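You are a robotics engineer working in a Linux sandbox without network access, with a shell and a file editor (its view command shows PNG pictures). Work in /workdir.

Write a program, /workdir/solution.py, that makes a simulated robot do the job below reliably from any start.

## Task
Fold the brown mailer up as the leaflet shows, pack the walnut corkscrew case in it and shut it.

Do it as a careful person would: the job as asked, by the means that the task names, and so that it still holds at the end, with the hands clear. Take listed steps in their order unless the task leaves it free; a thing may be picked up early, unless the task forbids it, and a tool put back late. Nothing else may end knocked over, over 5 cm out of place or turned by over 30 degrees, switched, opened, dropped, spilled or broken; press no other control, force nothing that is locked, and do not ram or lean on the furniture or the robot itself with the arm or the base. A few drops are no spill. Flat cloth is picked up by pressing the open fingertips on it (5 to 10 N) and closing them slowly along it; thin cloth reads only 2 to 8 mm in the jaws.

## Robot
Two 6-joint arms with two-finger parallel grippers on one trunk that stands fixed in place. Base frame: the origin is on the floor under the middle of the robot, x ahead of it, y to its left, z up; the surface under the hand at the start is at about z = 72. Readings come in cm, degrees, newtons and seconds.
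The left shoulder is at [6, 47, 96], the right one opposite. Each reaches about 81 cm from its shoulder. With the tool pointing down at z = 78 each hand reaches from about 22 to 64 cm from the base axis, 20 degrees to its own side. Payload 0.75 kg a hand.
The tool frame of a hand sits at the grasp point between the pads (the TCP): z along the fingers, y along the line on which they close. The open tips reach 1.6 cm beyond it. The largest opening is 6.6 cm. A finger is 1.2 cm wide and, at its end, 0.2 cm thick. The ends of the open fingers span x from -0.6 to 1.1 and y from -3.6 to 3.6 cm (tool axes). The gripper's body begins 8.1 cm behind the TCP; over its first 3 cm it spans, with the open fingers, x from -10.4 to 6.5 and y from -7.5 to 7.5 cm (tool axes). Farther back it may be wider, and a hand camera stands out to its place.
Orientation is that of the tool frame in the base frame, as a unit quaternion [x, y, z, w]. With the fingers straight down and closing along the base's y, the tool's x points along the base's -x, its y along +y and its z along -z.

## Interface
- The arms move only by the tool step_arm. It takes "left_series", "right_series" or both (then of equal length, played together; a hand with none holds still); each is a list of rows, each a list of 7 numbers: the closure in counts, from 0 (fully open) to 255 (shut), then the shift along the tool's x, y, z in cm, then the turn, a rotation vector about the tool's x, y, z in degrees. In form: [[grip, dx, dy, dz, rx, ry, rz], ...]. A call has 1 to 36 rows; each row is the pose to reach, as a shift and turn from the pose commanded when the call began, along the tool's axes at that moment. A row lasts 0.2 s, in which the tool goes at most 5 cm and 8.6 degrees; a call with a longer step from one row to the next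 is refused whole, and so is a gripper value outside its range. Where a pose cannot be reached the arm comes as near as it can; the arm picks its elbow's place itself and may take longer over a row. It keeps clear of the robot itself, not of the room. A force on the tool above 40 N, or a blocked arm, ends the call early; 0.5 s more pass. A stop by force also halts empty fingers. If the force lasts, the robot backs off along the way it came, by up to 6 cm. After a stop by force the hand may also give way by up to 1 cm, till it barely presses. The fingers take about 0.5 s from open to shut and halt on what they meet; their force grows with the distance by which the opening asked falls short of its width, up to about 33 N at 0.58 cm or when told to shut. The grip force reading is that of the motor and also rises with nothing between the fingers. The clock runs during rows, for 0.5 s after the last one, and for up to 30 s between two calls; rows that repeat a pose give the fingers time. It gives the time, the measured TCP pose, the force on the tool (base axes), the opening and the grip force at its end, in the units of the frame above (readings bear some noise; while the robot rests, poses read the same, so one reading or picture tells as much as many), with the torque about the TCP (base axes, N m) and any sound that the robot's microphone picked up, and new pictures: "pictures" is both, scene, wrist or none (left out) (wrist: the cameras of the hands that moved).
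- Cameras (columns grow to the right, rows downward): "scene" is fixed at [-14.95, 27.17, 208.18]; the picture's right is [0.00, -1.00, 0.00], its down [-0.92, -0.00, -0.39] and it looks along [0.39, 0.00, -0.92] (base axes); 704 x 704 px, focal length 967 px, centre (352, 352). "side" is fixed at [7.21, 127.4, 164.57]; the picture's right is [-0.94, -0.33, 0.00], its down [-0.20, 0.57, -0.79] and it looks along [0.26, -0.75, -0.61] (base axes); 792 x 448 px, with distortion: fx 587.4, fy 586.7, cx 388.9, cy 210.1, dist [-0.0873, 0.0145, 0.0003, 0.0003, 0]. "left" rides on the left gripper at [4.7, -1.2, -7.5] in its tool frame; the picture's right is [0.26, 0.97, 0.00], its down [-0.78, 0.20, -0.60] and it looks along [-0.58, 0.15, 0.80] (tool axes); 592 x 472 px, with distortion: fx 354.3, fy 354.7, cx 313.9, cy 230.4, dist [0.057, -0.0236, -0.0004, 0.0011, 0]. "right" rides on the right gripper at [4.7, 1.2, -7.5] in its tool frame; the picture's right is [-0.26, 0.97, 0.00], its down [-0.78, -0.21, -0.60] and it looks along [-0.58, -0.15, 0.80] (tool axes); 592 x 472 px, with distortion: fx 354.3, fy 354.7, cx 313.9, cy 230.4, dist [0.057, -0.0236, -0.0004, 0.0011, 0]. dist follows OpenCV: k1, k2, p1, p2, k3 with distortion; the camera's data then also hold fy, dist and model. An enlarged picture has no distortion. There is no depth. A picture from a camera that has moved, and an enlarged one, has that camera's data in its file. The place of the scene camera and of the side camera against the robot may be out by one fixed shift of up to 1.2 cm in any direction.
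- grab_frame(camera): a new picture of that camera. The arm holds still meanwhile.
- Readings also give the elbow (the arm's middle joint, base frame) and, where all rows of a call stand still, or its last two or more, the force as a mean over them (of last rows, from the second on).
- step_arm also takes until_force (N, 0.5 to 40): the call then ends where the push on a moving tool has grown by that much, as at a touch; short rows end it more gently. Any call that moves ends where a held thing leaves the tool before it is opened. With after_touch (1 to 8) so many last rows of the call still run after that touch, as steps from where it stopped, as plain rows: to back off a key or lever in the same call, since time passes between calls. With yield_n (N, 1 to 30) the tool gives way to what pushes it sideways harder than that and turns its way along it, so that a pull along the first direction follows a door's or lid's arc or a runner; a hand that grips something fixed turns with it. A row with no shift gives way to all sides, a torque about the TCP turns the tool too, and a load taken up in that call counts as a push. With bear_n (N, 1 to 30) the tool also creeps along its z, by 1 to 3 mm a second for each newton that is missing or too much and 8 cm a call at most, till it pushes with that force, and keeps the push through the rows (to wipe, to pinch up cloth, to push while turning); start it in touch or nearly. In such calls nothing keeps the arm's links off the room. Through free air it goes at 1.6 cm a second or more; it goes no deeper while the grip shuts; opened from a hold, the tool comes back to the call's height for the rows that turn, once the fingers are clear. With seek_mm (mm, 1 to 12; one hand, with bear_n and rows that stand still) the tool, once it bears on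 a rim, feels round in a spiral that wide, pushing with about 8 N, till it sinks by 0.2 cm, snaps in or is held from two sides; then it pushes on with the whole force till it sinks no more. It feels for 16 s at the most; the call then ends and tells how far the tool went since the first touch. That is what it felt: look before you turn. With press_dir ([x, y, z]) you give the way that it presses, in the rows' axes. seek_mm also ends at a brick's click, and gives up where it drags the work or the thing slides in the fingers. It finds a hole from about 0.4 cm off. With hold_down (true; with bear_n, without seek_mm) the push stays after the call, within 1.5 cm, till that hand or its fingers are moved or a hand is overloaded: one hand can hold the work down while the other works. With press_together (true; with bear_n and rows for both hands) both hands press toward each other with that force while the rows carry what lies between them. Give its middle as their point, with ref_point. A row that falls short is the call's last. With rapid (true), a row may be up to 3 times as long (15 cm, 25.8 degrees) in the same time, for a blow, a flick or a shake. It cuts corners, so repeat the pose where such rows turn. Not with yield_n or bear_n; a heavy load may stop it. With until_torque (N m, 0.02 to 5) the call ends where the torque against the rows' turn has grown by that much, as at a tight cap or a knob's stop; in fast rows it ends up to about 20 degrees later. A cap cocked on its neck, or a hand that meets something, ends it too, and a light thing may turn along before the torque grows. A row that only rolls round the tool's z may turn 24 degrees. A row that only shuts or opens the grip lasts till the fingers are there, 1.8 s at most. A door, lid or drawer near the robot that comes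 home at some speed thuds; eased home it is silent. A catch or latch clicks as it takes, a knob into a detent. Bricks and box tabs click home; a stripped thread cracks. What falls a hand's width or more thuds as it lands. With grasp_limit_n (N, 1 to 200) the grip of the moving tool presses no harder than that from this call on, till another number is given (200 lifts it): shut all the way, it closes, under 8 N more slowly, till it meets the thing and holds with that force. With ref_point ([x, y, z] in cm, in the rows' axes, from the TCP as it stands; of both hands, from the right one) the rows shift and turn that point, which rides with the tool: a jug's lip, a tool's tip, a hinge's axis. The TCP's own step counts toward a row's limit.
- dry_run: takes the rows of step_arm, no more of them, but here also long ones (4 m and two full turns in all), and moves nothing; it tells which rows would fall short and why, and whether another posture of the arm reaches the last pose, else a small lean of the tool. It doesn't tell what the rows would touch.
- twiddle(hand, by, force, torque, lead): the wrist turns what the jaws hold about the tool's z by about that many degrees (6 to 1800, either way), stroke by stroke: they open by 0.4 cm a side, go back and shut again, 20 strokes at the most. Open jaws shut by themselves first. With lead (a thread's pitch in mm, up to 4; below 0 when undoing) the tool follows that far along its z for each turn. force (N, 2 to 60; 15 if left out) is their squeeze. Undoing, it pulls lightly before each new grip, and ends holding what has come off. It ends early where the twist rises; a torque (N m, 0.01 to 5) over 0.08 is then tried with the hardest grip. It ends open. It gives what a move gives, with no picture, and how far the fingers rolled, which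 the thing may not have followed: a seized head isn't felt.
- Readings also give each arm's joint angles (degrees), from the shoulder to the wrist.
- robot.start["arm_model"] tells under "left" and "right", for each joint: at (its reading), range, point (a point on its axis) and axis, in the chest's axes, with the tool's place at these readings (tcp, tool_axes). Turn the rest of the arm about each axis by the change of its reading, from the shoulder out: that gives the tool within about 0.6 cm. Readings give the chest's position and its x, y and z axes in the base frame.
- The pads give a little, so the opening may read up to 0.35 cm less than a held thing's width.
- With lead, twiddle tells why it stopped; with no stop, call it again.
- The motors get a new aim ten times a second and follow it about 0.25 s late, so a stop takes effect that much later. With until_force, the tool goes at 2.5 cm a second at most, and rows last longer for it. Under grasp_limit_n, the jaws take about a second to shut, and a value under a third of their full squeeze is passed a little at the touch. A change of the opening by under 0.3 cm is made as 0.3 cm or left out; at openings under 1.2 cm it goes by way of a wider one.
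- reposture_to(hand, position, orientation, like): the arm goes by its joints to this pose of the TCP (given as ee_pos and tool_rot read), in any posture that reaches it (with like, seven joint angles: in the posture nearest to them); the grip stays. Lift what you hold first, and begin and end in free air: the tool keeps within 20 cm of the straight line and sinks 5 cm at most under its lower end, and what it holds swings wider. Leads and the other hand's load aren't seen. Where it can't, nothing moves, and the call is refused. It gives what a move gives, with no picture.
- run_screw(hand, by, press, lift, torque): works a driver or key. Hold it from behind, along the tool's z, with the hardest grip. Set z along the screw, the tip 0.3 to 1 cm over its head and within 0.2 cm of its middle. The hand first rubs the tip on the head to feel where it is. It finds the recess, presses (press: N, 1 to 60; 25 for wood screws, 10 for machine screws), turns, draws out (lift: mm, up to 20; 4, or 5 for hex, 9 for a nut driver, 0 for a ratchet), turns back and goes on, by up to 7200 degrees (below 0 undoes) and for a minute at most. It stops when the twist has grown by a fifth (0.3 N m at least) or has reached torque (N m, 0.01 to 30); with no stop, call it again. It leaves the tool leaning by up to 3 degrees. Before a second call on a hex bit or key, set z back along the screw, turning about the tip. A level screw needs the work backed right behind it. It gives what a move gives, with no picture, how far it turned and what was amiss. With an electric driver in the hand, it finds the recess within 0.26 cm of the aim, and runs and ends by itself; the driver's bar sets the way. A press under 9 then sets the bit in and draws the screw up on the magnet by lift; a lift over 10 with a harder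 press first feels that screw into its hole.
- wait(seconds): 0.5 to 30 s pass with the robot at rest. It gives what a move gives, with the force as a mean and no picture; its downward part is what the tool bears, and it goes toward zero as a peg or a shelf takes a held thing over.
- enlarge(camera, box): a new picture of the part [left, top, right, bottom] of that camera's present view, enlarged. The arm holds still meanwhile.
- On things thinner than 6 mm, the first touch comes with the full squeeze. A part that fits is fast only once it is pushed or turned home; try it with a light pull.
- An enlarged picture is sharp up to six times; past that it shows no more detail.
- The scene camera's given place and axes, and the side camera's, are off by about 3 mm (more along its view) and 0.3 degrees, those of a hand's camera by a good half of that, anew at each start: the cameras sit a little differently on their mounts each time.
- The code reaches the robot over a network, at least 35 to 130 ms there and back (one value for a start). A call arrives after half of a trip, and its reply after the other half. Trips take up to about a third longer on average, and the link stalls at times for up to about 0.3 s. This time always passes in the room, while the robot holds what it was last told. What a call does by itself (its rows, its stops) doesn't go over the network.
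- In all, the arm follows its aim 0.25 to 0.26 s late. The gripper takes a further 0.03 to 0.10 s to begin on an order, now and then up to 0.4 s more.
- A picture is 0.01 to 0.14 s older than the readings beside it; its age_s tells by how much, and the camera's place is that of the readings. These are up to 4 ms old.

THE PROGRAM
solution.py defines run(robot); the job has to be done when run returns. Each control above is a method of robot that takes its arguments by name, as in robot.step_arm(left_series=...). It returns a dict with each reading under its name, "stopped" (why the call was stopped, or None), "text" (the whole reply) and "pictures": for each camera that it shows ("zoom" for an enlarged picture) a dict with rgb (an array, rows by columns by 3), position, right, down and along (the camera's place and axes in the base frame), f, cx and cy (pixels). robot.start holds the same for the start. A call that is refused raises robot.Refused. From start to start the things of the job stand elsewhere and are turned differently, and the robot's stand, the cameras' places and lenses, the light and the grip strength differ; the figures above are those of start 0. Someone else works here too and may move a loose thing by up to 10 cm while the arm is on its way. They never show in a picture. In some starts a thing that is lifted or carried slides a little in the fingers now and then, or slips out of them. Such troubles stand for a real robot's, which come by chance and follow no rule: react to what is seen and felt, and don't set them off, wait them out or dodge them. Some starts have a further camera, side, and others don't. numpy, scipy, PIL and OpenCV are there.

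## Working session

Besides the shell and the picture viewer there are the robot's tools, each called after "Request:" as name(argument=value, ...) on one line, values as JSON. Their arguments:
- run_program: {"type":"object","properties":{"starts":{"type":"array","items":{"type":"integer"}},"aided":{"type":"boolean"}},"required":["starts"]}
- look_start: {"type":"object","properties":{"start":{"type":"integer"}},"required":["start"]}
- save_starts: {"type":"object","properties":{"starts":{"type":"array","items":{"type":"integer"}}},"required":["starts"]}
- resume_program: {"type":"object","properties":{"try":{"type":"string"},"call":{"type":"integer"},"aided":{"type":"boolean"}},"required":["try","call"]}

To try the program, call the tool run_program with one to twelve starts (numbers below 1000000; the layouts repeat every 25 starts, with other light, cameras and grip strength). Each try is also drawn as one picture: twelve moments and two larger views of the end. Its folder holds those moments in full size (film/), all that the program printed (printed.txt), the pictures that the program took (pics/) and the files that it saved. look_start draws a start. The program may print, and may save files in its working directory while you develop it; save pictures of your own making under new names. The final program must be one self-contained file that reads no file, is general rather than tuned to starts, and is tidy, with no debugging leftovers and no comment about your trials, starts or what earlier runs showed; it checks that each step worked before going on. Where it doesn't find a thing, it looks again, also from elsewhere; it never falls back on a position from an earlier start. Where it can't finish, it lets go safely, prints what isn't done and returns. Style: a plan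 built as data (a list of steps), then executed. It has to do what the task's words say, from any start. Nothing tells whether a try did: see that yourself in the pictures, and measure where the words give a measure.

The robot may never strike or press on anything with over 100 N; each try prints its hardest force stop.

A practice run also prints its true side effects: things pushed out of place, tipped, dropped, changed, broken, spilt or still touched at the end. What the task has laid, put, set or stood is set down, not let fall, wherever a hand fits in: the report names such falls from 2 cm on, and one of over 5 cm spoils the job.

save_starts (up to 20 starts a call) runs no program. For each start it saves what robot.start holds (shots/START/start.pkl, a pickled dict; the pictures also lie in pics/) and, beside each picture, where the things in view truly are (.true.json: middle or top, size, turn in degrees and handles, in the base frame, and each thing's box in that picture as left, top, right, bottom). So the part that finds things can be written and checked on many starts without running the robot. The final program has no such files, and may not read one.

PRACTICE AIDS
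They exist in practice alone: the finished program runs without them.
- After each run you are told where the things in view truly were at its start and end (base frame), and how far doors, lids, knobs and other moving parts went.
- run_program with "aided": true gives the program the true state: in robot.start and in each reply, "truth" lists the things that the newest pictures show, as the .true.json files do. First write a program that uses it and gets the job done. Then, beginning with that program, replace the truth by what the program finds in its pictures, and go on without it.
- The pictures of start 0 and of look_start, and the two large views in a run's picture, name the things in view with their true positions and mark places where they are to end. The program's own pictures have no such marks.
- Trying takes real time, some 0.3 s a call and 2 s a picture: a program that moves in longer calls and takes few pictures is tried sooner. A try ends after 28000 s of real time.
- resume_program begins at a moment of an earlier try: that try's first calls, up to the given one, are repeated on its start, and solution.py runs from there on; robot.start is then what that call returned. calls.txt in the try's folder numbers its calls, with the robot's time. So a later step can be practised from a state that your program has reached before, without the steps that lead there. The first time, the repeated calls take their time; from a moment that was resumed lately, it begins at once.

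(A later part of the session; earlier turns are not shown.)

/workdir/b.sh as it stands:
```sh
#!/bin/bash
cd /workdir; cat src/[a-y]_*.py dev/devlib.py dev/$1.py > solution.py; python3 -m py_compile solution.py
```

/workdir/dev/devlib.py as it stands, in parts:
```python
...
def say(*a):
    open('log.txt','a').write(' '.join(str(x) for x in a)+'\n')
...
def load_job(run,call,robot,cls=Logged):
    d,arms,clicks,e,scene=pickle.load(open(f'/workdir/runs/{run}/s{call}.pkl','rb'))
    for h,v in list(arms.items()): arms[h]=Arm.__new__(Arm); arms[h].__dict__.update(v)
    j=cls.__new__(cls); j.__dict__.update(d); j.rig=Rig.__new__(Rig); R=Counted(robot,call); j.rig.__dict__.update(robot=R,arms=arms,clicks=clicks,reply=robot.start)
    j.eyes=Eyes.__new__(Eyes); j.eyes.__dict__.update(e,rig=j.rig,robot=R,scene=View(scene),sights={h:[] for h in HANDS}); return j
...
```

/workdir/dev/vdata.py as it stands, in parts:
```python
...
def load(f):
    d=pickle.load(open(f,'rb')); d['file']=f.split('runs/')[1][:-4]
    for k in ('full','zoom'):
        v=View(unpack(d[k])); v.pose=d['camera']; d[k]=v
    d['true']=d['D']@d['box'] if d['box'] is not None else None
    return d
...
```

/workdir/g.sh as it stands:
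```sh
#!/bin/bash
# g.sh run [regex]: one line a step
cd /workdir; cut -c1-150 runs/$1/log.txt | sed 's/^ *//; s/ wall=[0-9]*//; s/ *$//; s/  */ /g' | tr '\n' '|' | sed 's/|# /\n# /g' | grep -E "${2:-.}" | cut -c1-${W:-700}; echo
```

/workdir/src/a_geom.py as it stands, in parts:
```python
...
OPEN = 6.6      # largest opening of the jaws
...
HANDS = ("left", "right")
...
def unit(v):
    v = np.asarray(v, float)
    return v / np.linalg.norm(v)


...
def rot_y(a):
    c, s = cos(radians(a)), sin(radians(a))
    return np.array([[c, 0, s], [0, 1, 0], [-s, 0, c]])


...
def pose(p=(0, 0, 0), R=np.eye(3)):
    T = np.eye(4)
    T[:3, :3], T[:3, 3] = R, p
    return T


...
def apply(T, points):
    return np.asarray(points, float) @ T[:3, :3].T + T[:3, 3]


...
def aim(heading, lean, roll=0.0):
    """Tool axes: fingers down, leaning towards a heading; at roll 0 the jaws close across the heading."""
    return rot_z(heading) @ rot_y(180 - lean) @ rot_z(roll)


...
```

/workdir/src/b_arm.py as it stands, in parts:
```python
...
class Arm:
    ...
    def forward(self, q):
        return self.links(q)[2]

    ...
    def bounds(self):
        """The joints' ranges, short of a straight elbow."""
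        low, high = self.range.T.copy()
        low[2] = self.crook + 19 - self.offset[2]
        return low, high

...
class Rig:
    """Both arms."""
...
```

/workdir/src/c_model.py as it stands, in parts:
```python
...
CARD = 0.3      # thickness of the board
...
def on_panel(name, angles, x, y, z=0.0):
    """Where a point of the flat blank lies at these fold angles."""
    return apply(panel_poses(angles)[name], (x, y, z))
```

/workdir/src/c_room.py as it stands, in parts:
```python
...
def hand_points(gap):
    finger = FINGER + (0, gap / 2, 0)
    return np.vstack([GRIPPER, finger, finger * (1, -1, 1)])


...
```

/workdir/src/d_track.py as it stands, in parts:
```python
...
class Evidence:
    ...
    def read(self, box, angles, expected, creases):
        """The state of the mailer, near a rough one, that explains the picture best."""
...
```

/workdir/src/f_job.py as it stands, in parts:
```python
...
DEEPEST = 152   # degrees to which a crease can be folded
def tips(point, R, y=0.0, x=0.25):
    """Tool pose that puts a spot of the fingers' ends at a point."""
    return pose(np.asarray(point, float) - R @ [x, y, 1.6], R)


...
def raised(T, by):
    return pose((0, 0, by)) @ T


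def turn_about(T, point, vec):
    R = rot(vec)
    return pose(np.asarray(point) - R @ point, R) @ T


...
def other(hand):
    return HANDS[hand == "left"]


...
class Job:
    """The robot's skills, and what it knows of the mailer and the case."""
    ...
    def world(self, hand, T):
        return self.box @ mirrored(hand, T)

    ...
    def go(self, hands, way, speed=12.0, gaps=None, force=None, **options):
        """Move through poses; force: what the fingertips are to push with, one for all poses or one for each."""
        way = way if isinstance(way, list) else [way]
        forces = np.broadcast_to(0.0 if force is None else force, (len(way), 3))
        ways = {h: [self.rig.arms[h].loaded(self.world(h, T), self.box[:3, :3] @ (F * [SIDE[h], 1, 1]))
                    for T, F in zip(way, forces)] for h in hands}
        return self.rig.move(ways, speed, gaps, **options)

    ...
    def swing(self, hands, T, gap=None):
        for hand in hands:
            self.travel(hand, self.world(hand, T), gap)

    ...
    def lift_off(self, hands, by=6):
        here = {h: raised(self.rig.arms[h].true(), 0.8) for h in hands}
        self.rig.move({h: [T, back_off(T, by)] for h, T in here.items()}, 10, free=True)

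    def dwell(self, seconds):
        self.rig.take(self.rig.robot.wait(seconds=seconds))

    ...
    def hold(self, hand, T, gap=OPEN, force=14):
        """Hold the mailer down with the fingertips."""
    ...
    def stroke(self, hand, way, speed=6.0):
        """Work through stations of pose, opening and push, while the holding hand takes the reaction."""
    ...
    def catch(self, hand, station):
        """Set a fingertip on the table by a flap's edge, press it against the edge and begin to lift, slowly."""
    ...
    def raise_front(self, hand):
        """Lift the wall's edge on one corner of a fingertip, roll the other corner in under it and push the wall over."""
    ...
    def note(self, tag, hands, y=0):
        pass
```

View /workdir/runs/076_start13/film.png

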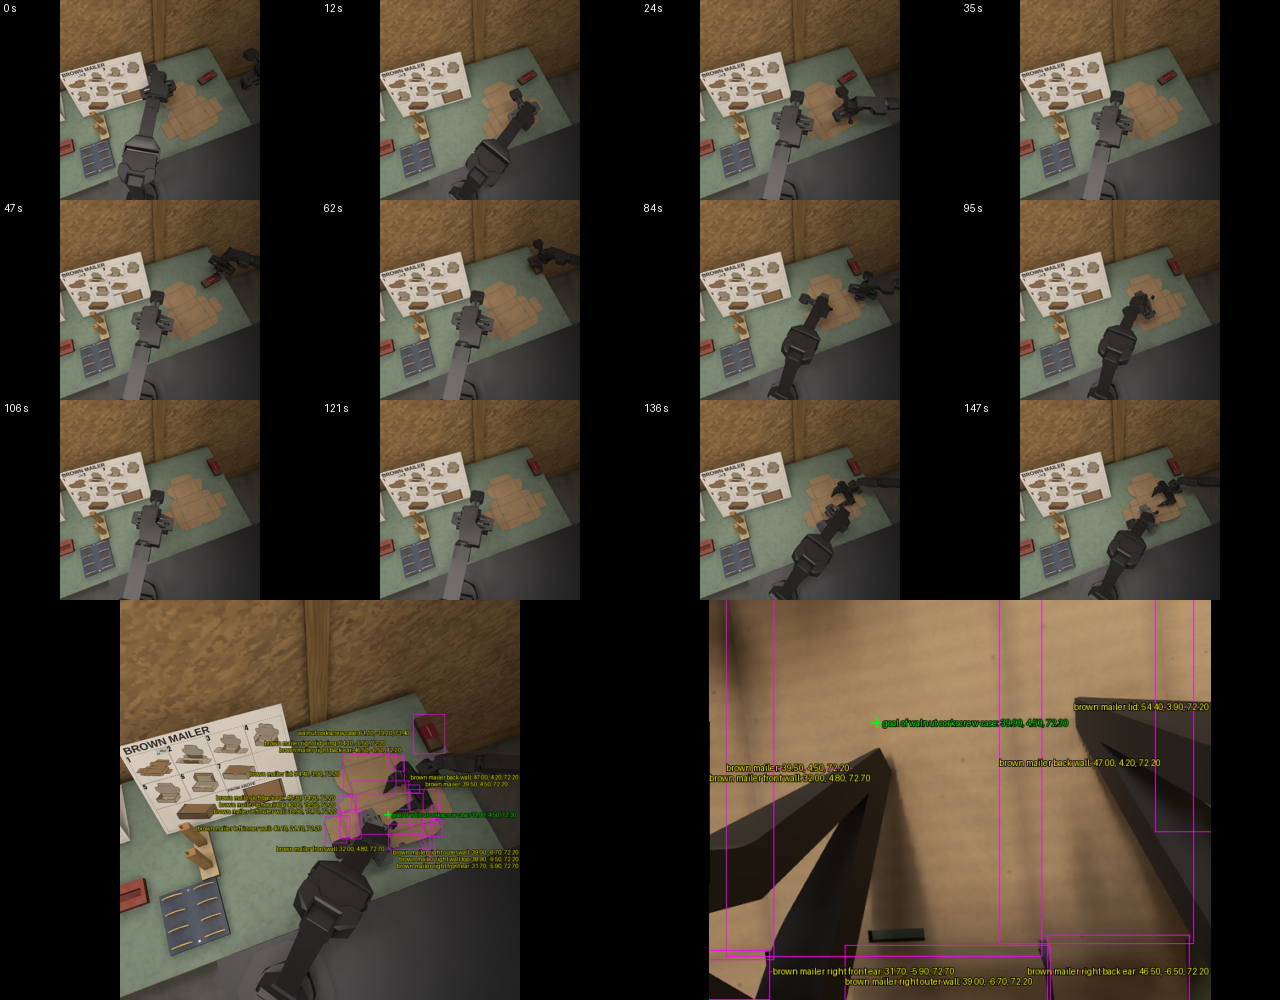

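```bash
cd /workdir && cat > dev/off1.py <<'E'
import sys,pickle,glob,types,os
os.chdir('/tmp')
exec(''.join(open(f).read() for f in sorted(glob.glob('/workdir/src/[a-y]_*.py')))+open('/workdir/dev/devlib.py').read())
class Fake:
    Refused=ZeroDivisionError; start=pickle.load(open('/workdir/shots/13/start.pkl','rb'))
j=load_job(sys.argv[1],int(sys.argv[2]),Fake(),Job0)
def play(rig,paths,gaps=None,free=False,**o):
    rows=rig.rows(paths,gaps if isinstance(gaps,dict) else dict.fromkeys(paths,gaps))
    if len(paths)>1:
        print0('call',len(rows))
        for r,q,ql in zip(rows,paths['right'],paths['left']):
            L,R=[apply(r[h][0],hand_points(r[h][1])) for h in HANDS]; a=rig.arms['right']
            print0('  ',q,'bound',a.bounds()[0][2].round(1),'hh',cKDTree(L).query(R)[0].min().round(1),ql.round(0))
    for h in paths:
        a=rig.arms[h]; a.commanded=rows[-1][h][0]; a.q=a.goal.copy(); a.read=a.forward(a.q); a.gap=a.opening
Rig.play=play; j.dwell=lambda s:0
j.raise_front('left')
E
python3 dev/off1.py 075_start13 90 | sed -n 18,75p
```

```text
call 5
   [ 46.86  59.48  68.77  44.58  40.47 101.99] bound 30.2 hh 3.7 [ 54.  36. 101. -11.  38. 164.]
   [ 46.86  59.48  68.77  44.58  40.47 101.99] bound 30.2 hh 3.8 [ 54.  36. 101. -11.  38. 164.]
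   [ 46.86  59.48  68.77  44.58  40.47 101.99] bound 30.2 hh 3.9 [ 54.  36. 101. -11.  39. 164.]
   [ 46.86  59.48  68.77  44.58  40.47 101.99] bound 30.2 hh 4.0 [ 54.  35. 101. -11.  39. 163.]
   [ 46.86  59.48  68.77  44.58  40.47 101.99] bound 30.2 hh 4.1 [ 54.  35. 101. -11.  39. 163.]
call 7
   [ 46.86  59.48  68.77  44.58  40.47 101.99] bound 30.2 hh 4.8 [ 53.  34. 104.  -8.  33. 161.]
   [ 46.86  59.48  68.77  44.58  40.47 101.99] bound 30.2 hh 5.5 [ 51.  32. 108.  -3.  28. 157.]
   [ 46.86  59.48  68.77  44.58  40.47 101.99] bound 30.2 hh 6.2 [ 50.  31. 111.   2.  22. 152.]
   [ 46.86  59.48  68.77  44.58  40.47 101.99] bound 30.2 hh 6.9 [ 49.  31. 113.  12.  16. 143.]
   [ 46.86  59.48  68.77  44.58  40.47 101.99] bound 30.2 hh 6.5 [ 49.  31. 113.  13.  16. 137.]
   [ 46.86  59.48  68.77  44.58  40.47 101.99] bound 30.2 hh 6.2 [ 49.  31. 113.  13.  16. 130.]
   [ 46.86  59.48  68.77  44.58  40.47 101.99] bound 30.2 hh 5.8 [ 49.  31. 112.  15.  16. 124.]
call 9
   [ 46.88  59.48  68.77  44.61  40.47 101.99] bound 30.2 hh 6.2 [ 49.  31. 112.  14.  16. 124.]
   [ 47.01  59.47  68.75  44.72  40.46 101.99] bound 30.2 hh 6.2 [ 49.  30. 112.  14.  17. 124.]
   [ 47.07  59.45  68.72  44.83  40.39 101.99] bound 30.2 hh 6.1 [ 49.  30. 112.  14.  18. 125.]
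   [ 47.02  59.42  68.68  44.93  40.24 101.99] bound 30.2 hh 6.1 [ 49.  29. 112.  13.  19. 126.]
   [ 46.96  59.4   68.63  45.    40.09 102.  ] bound 30.2 hh 6.2 [ 49.  29. 112.  13.  20. 128.]
   [ 46.87  59.37  68.59  45.07  39.95 102.  ] bound 30.2 hh 6.3 [ 49.  29. 111.  13.  20. 129.]
   [ 46.86  59.36  68.57  45.14  39.86 102.01] bound 30.2 hh 6.3 [ 48.  29. 111.  13.  21. 130.]
   [ 46.87  59.34  68.54  45.2   39.79 102.01] bound 30.2 hh 6.3 [ 48.  29. 111.  13.  21. 131.]
   [ 46.88  59.33  68.52  45.27  39.73 102.01] bound 30.2 hh 6.3 [ 48.  29. 110.  12.  21. 132.]
call 12
   [ 46.82  59.33  68.51  45.25  39.69 102.01] bound 30.2 hh 6.2 [ 48.  29. 109.  12.  22. 132.]
   [ 46.79  59.32  68.51  45.24  39.67 102.01] bound 30.2 hh 6.0 [ 48.  29. 108.  12.  23. 132.]
   [ 46.76  59.32  68.51  45.23  39.65 102.01] bound 30.2 hh 5.8 [ 48.  30. 107.  11.  23. 133.]
   [ 46.72  59.32  68.5   45.22  39.63 102.01] bound 30.2 hh 6.0 [ 48.  30. 108.   9.  23. 134.]
   [ 46.61  59.31  68.5   45.19  39.56 102.01] bound 30.2 hh 5.8 [ 49.  30. 108.   8.  22. 136.]
   [ 46.5   59.31  68.49  45.17  39.5  102.02] bound 30.2 hh 5.8 [ 49.  30. 108.   6.  21. 138.]
   [ 46.39  59.3   68.48  45.14  39.43 102.02] bound 30.2 hh 5.7 [ 49.  31. 108.   4.  21. 139.]
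   [ 46.28  59.3   68.47  45.11  39.36 102.02] bound 30.2 hh 5.6 [ 49.  31. 108.   3.  20. 141.]
   [ 46.17  59.29  68.46  45.08  39.29 102.02] bound 30.2 hh 5.4 [ 49.  32. 108.   1.  19. 143.]
   [ 45.96  59.28  68.44  45.02  39.16 102.03] bound 30.2 hh 5.2 [ 48.  32. 107.   1.  19. 142.]
   [ 45.74  59.27  68.42  44.96  39.03 102.03] bound 30.2 hh 5.1 [ 48.  33. 107.   1.  19. 142.]
   [ 45.57  59.26  68.4   44.92  38.93 102.03] bound 30.2 hh 4.9 [ 48.  34. 106.   2.  19. 141.]
call 5
   [ 44.85  59.22  68.34  44.72  38.49 102.05] bound 30.2 hh 6.3 [ 49.  33. 107.   1.  19. 142.]
   [ 44.78  59.22  68.33  44.71  38.45 102.05] bound 30.2 hh 6.8 [ 50.  31. 108.   3.  21. 141.]
   [ 44.62  59.21  68.32  44.67  38.35 102.05] bound 30.2 hh 7.0 [ 50.  30. 108.   7.  22. 137.]
   [ 44.41  59.2   68.3   44.61  38.22 102.06] bound 30.2 hh 6.9 [ 50.  30. 108.  11.  24. 134.]
   [ 44.41  59.2   68.3   44.61  38.22 102.06] bound 30.2 hh 7.6 [ 50.  29. 109.  13.  24. 132.]
```

```bash
cd /workdir && for s in 1 3 5 9 17 23 24; do echo == $s; W=520 ./g.sh 075_start$s "raise the front" | sed 's/held R([^)]*) g6.6 //; s/ g6.6//g; s/TXT[^|]*|FAIL[^|]*/STOP/' ; done | grep -v '^$' | cut -c1-330
```

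```text
== 1
# raise the front wall t=108 call=80|F15 @38.2,3.8 -91|lifted L(-0.6 0.7 -0.3) F13 H(0.5 -0.5 -0.1)F18 F=6 @38.4,3.9 -93|rolled L(-0.6 3.3 0.9) F10 H(0.5 -0.5 -0.1)F19 @38.4,3.9 -93|half L(-0.2 1.6 0.4) g5.8 F9 H(0.5 -0.5 -0.1)F21 @38.4,3.9 -93|over L(-0.4 0.4 -0.4) g2.9 F10 H(0.5 -0.5 -0.1)F22 @38.4,3.9 -93|dwelt L(-0.3 0.4 -0.
# raise the front wall t=166 call=99|F17 @38.6,4.2 -93|lifted L(-0.4 0.6 -0.3) F15 H(0.5 -0.4 -0.1)F18 F=7 @38.7,4.2 -95|rolled L(-0.5 0.6 -0.5) F16 H(0.5 -0.4 -0.1)F18 F=6 @38.8,4.2 -95|half L(0.0 -0.1 -0.5) g6.0 F12 H(0.5 -0.3 -0.1)F20 F=42 @39.0,4.3 -96|STOP
== 3
# raise the front wall t=110 call=80|F16 @37.8,4.5 -90|lifted L(-0.2 0.5 -0.3) F16 H(0.7 -0.1 -0.0)F21 F=7 @37.9,4.4 -92|rolled L(-0.4 0.4 -0.5) F18 H(0.7 -0.1 -0.0)F20 F=7 @38.0,4.4 -92|half L(0.2 0.1 -0.1) g6.0 F12 H(0.7 -0.0 -0.0)F19 F=50 @38.1,4.4 -92|over L(0.6 0.3 0.6) g3.0 F22 H(0.7 -0.0 -0.0)F20 F=142 lfe=-13 rfe=-13 @38
== 5
# raise the front wall t=148 call=112|F17 @38.9,3.9 -86|lifted L(-0.4 0.6 -0.2) F15 H(0.5 -0.1 -0.1)F19 F=9 @39.1,4.0 -88|rolled L(-0.7 3.5 0.9) F11 H(0.5 -0.1 -0.1)F20 @39.2,4.0 -88|half L(-0.1 1.9 0.6) g5.9 F9 H(0.5 -0.1 -0.1)F21 @39.1,4.0 -88|over L(-0.5 0.5 -0.4) g3.1 F11 H(0.5 -0.1 -0.1)F21 @39.1,4.0 -88|dwelt L(-0.4 0.7 -0
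== 9
# raise the front wall t=167 call=113|F17 @37.6,3.4 -88|lifted L(-0.5 0.8 -0.1) F16 H(0.7 -0.1 -0.1)F22 F=8 @38.0,3.5 -91|rolled L(-0.6 3.5 0.9) F10 H(0.7 -0.2 -0.0)F23 @37.9,3.4 -91|half L(-0.2 2.1 0.8) g5.9 F9 H(0.7 -0.3 -0.0)F22 @37.9,3.4 -90|over L(-0.7 0.7 -0.3) g3.1 F8 H(0.7 -0.2 -0.1)F24 @37.9,3.5 -90|dwelt L(-0.5 0.8 -0.
# raise the front wall t=224 call=132|held R(0.2 -0.0 -0.1) g6.5 F14 @37.8,3.4 -90|lifted L(-0.2 0.3 -0.3) F15 H(0.6 -0.2 -0.1)F19 F=6 @37.9,3.3 -92|rolled L(-0.6 3.1 1.0) F9 H(0.6 -0.3 -0.1)F19 @37.9,3.3 -92|half L(-0.1 1.7 0.5) g5.9 F7 H(0.6 -0.3 -0.1)F21 @37.9,3.3 -91|over L(-0.6 0.1 -0.5) g3.1 F10 H(0.6 -0.3 -0.1)F21 @37.9,3
# raise the front wall t=280 call=151|F16 @37.9,3.4 -92|lifted L(-0.1 0.3 -0.2) F15 H(0.4 -0.1 -0.1)F22 F=8 @37.9,3.4 -92|rolled L(-0.3 0.2 -0.3) F26 H(0.5 -0.0 -0.1)F21 F=9 @38.0,3.4 -93|half L(0.4 0.3 -0.0) g6.0 F10 H(0.5 -0.1 -0.1)F23 F=54 @38.2,3.4 -94|over L(0.1 0.2 0.4) g3.0 F27 H(0.6 -0.0 -0.1)F20 F=143 lfe=-14 rfe=-14 @3
== 17
# raise the front wall t=174 call=128|F16 @38.1,6.0 -89|lifted L(-0.5 0.5 -0.3) F16 H(0.8 -0.2 -0.1)F24 F=6 @38.3,6.1 -91|rolled L(-0.6 0.5 -0.6) F18 H(0.8 -0.1 -0.1)F23 F=6 @38.4,6.1 -91|half L(0.3 -0.0 -0.1) g6.0 F12 H(0.8 -0.1 -0.1)F23 F=45 @38.6,6.2 -92|over L(0.1 0.2 0.5) g2.9 F18 H(0.8 -0.0 -0.1)F22 F=139 lfe=-7 rfe=-7 @38
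== 23
# raise the front wall t=125 call=90|F18 @37.3,3.8 -88|lifted L(-0.2 0.5 -0.2) F16 H(0.6 -0.1 -0.1)F21 F=9 @37.4,3.7 -89|rolled L(-0.6 3.5 1.0) F9 H(0.6 -0.2 -0.0)F21 @37.4,3.7 -89|half L(0.1 2.0 0.7) g5.9 F8 H(0.6 -0.2 -0.1)F22 @37.4,3.7 -89|over L(-0.4 0.6 -0.3) g3.2 F10 H(0.6 -0.2 -0.1)F24 @37.4,3.7 -89|dwelt L(-0.3 0.8 -0.2)
# raise the front wall t=181 call=109|F17 @37.4,3.8 -89|lifted L(-0.3 0.5 -0.3) F16 H(0.7 0.0 -0.1)F20 F=8 @37.6,3.8 -90|rolled L(-0.7 3.5 0.9) F8 H(0.7 0.0 -0.1)F22 @37.5,3.8 -90|half L(-0.2 2.1 0.6) g5.8 F8 H(0.7 -0.1 -0.1)F24 @37.4,3.7 -90|over L(-0.6 0.7 -0.2) g3.2 F10 H(0.7 -0.1 -0.1)F24 @37.4,3.7 -90|dwelt L(-0.5 0.8 -0.2)
== 24
# raise the front wall t=179 call=132|F19 @37.6,4.6 -89|lifted L(-0.4 0.5 -0.2) F16 H(0.7 0.1 0.0)F24 F=8 @37.8,4.7 -91|rolled L(-0.4 0.5 -0.3) F27 H(0.8 0.2 -0.0)F23 F=9 @37.9,4.6 -91|half L(0.1 0.6 0.1) g6.0 F10 H(0.8 0.2 -0.0)F24 F=56 @38.0,4.6 -92|over L(0.0 0.6 0.6) g3.2 F24 H(0.8 0.3 -0.0)F22 F=142 lfe=-14 rfe=-14 @38.0,4.
```

```bash
cd /workdir && cat > dev/e41.py <<'E'
def rf(self, hand, rock=7, N=6, side=-0.38, lift=18, trial=False):
    def station(a, load=1.0, tilt=16, turn=0):
        R = rot_y(tilt) @ aim(np.interp(a, [25, 60], [97, 90]) + turn, np.interp(a, [80, 130], [5.5, 12]), 90)
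        gap = np.interp(a, [50, 100], [OPEN, 3])
        if a < 82:
            point = on_panel("front", {"front": a}, 6, -9.95) - (0, 0, np.interp(a, [35, 65], [0, 0.9]))
        else:
            point = on_panel("front", {"front": a}, 6, -8.85)
        push = np.interp(a, [25, 45, 62, 90, 130, 150], [9, 8, 7, 6, 4.5, 3]) * unit([side, 1, 0])
        down = np.interp(a, [0, 4, 15, 40, 80, 130, 150], [0, -4, -4, 0, 0, 4.5, 6])
        return tips(point, R, -gap / 2, np.interp(a, [60, 82], [0.85, 0])), gap, load * (push - [0, 0, down])
    level = tips((1.2, 4.5, CARD), aim(180, 37, 180), x=-0.3)
    start = max(self.angles["front"], lift + 4)
    if self.angles['front'] < 20:
        self.hold(other(hand), turn_about(level, (0, 7.8, CARD), (-rock, 0, 0)), force=13)
        self.catch(hand, station(0, N / 9, 0, -16))
        self.stroke(hand, [station(a, N / 9, 0, -16) for a in np.linspace(4, lift, 5)], 2.5)
        self.note("lifted", (hand,))
        self.stroke(hand, [station(lift + 1, N / 9, 8, -16), station(lift + 2, N / 9, 16, -16), station(lift + 2, N / 9)], 2.5)
        self.note("rolled", (hand,))
        self.stroke(hand, [station(lift + 2)], 2.5)
        self.holder = (other(hand), self.world(other(hand), level), 13)
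        self.stroke(hand, [station(start)], 1.5)
        self.note("level", (hand,))
    else:
        self.hold(other(hand), level, force=13)
        T = pose((0, -1.2, 0)) @ station(start)[0]
        self.swing((hand,), raised(T, 6), OPEN)
        self.go((hand,), T, 9, free=True)
    if trial:
        self.stroke(hand, [station(a) for a in (25, 29, 33)], 3)
        self.note("33", (hand,))
        self.stroke(hand, [station(20, .3), (pose((0, -1, 0)) @ station(12)[0], OPEN, (0, 0, 0))], 5)
        return self.lift_off((hand,), 7)
    self.stroke(hand, [station(a) for a in np.linspace(start, 60, 9)] if start < 60 else [station(start)], 3)
    self.note("half", (hand,))
    self.stroke(hand, [station(a) for a in np.linspace(max(start, 60), DEEPEST, 13)[1:]], 4)
    self.note("over", (hand,))
    self.dwell(10)
    self.stroke(hand, [station(a, s) for a, s in ((140, 0.3), (122, 0.2), (105, 0.1), (88, 0), (72, 0))], 8)
    self.angles.update({"front": 87, "left front ear": -15, "right front ear": -15})
    self.lift_off((hand,), 9)
    self.note("off", (hand,))
VAR=[dict(rock=7,N=6,side=-.38,lift=18),dict(rock=7,N=8.5,side=-.38,lift=18),dict(rock=0,N=9,side=-.38,lift=12)]*2
def raise_front(self,hand):
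    if VAR and self.angles['front']<10:
        v=VAR.pop(0); say('    VAR',*v.values()); rf(self,hand,trial=True,**v)
    else: rf(self,hand)
Job.raise_front=raise_front
mp1=make_plan
def make_plan(job): return [s._replace(tries=12) if s.name=='raise the front wall' else s for s in mp1(job)]
E
./b.sh e41 && sed 's/^j.raise_front.*/exec(open("\/workdir\/dev\/e41.py").read()); Job0.note=lambda *a:0; rf(j,"left"); rf.__globals__["j"].angles["front"]=0; rf(j,"left",trial=True)/' dev/off1.py > /tmp/off2.py && python3 /tmp/off2.py 075_start13 90 | awk '/call/{printf "%s %s; ", $1,$2} /hh/{for(i=1;i<=NF;i++) if($i=="hh") printf "%s ", $(i+1)}'
```

```text
call 16; 7.2 7.4 6.6 6.0 5.7 5.3 4.8 4.6 4.2 3.6 3.0 3.0 3.0 3.2 3.3 3.4 call 5; 3.4 3.5 3.6 3.7 3.9 call 7; 4.5 5.1 5.8 6.5 6.0 5.8 5.6 call 3; 5.2 4.9 4.5 call 2; 4.4 4.5 call 9; 4.5 4.6 4.8 5.0 5.2 5.4 5.5 5.7 5.9 call 12; 6.0 5.8 5.6 5.8 5.7 5.6 5.6 5.5 5.3 5.2 5.0 4.8 call 5; 6.3 6.8 7.0 6.9 7.6 call 16; 7.2 7.4 6.6 6.0 5.7 5.3 4.8 4.6 4.2 3.6 3.0 3.0 3.0 3.2 3.3 3.4 call 5; 3.4 3.5 3.6 3.7 3.9 call 7; 4.5 5.1 5.8 6.5 6.0 5.8 5.6 call 3; 5.2 4.9 4.5 call 2; 4.4 4.5 call 3; 4.5 4.7 4.8 call 6; 5.5 6.0 6.9 7.3 7.8 8.3 
```

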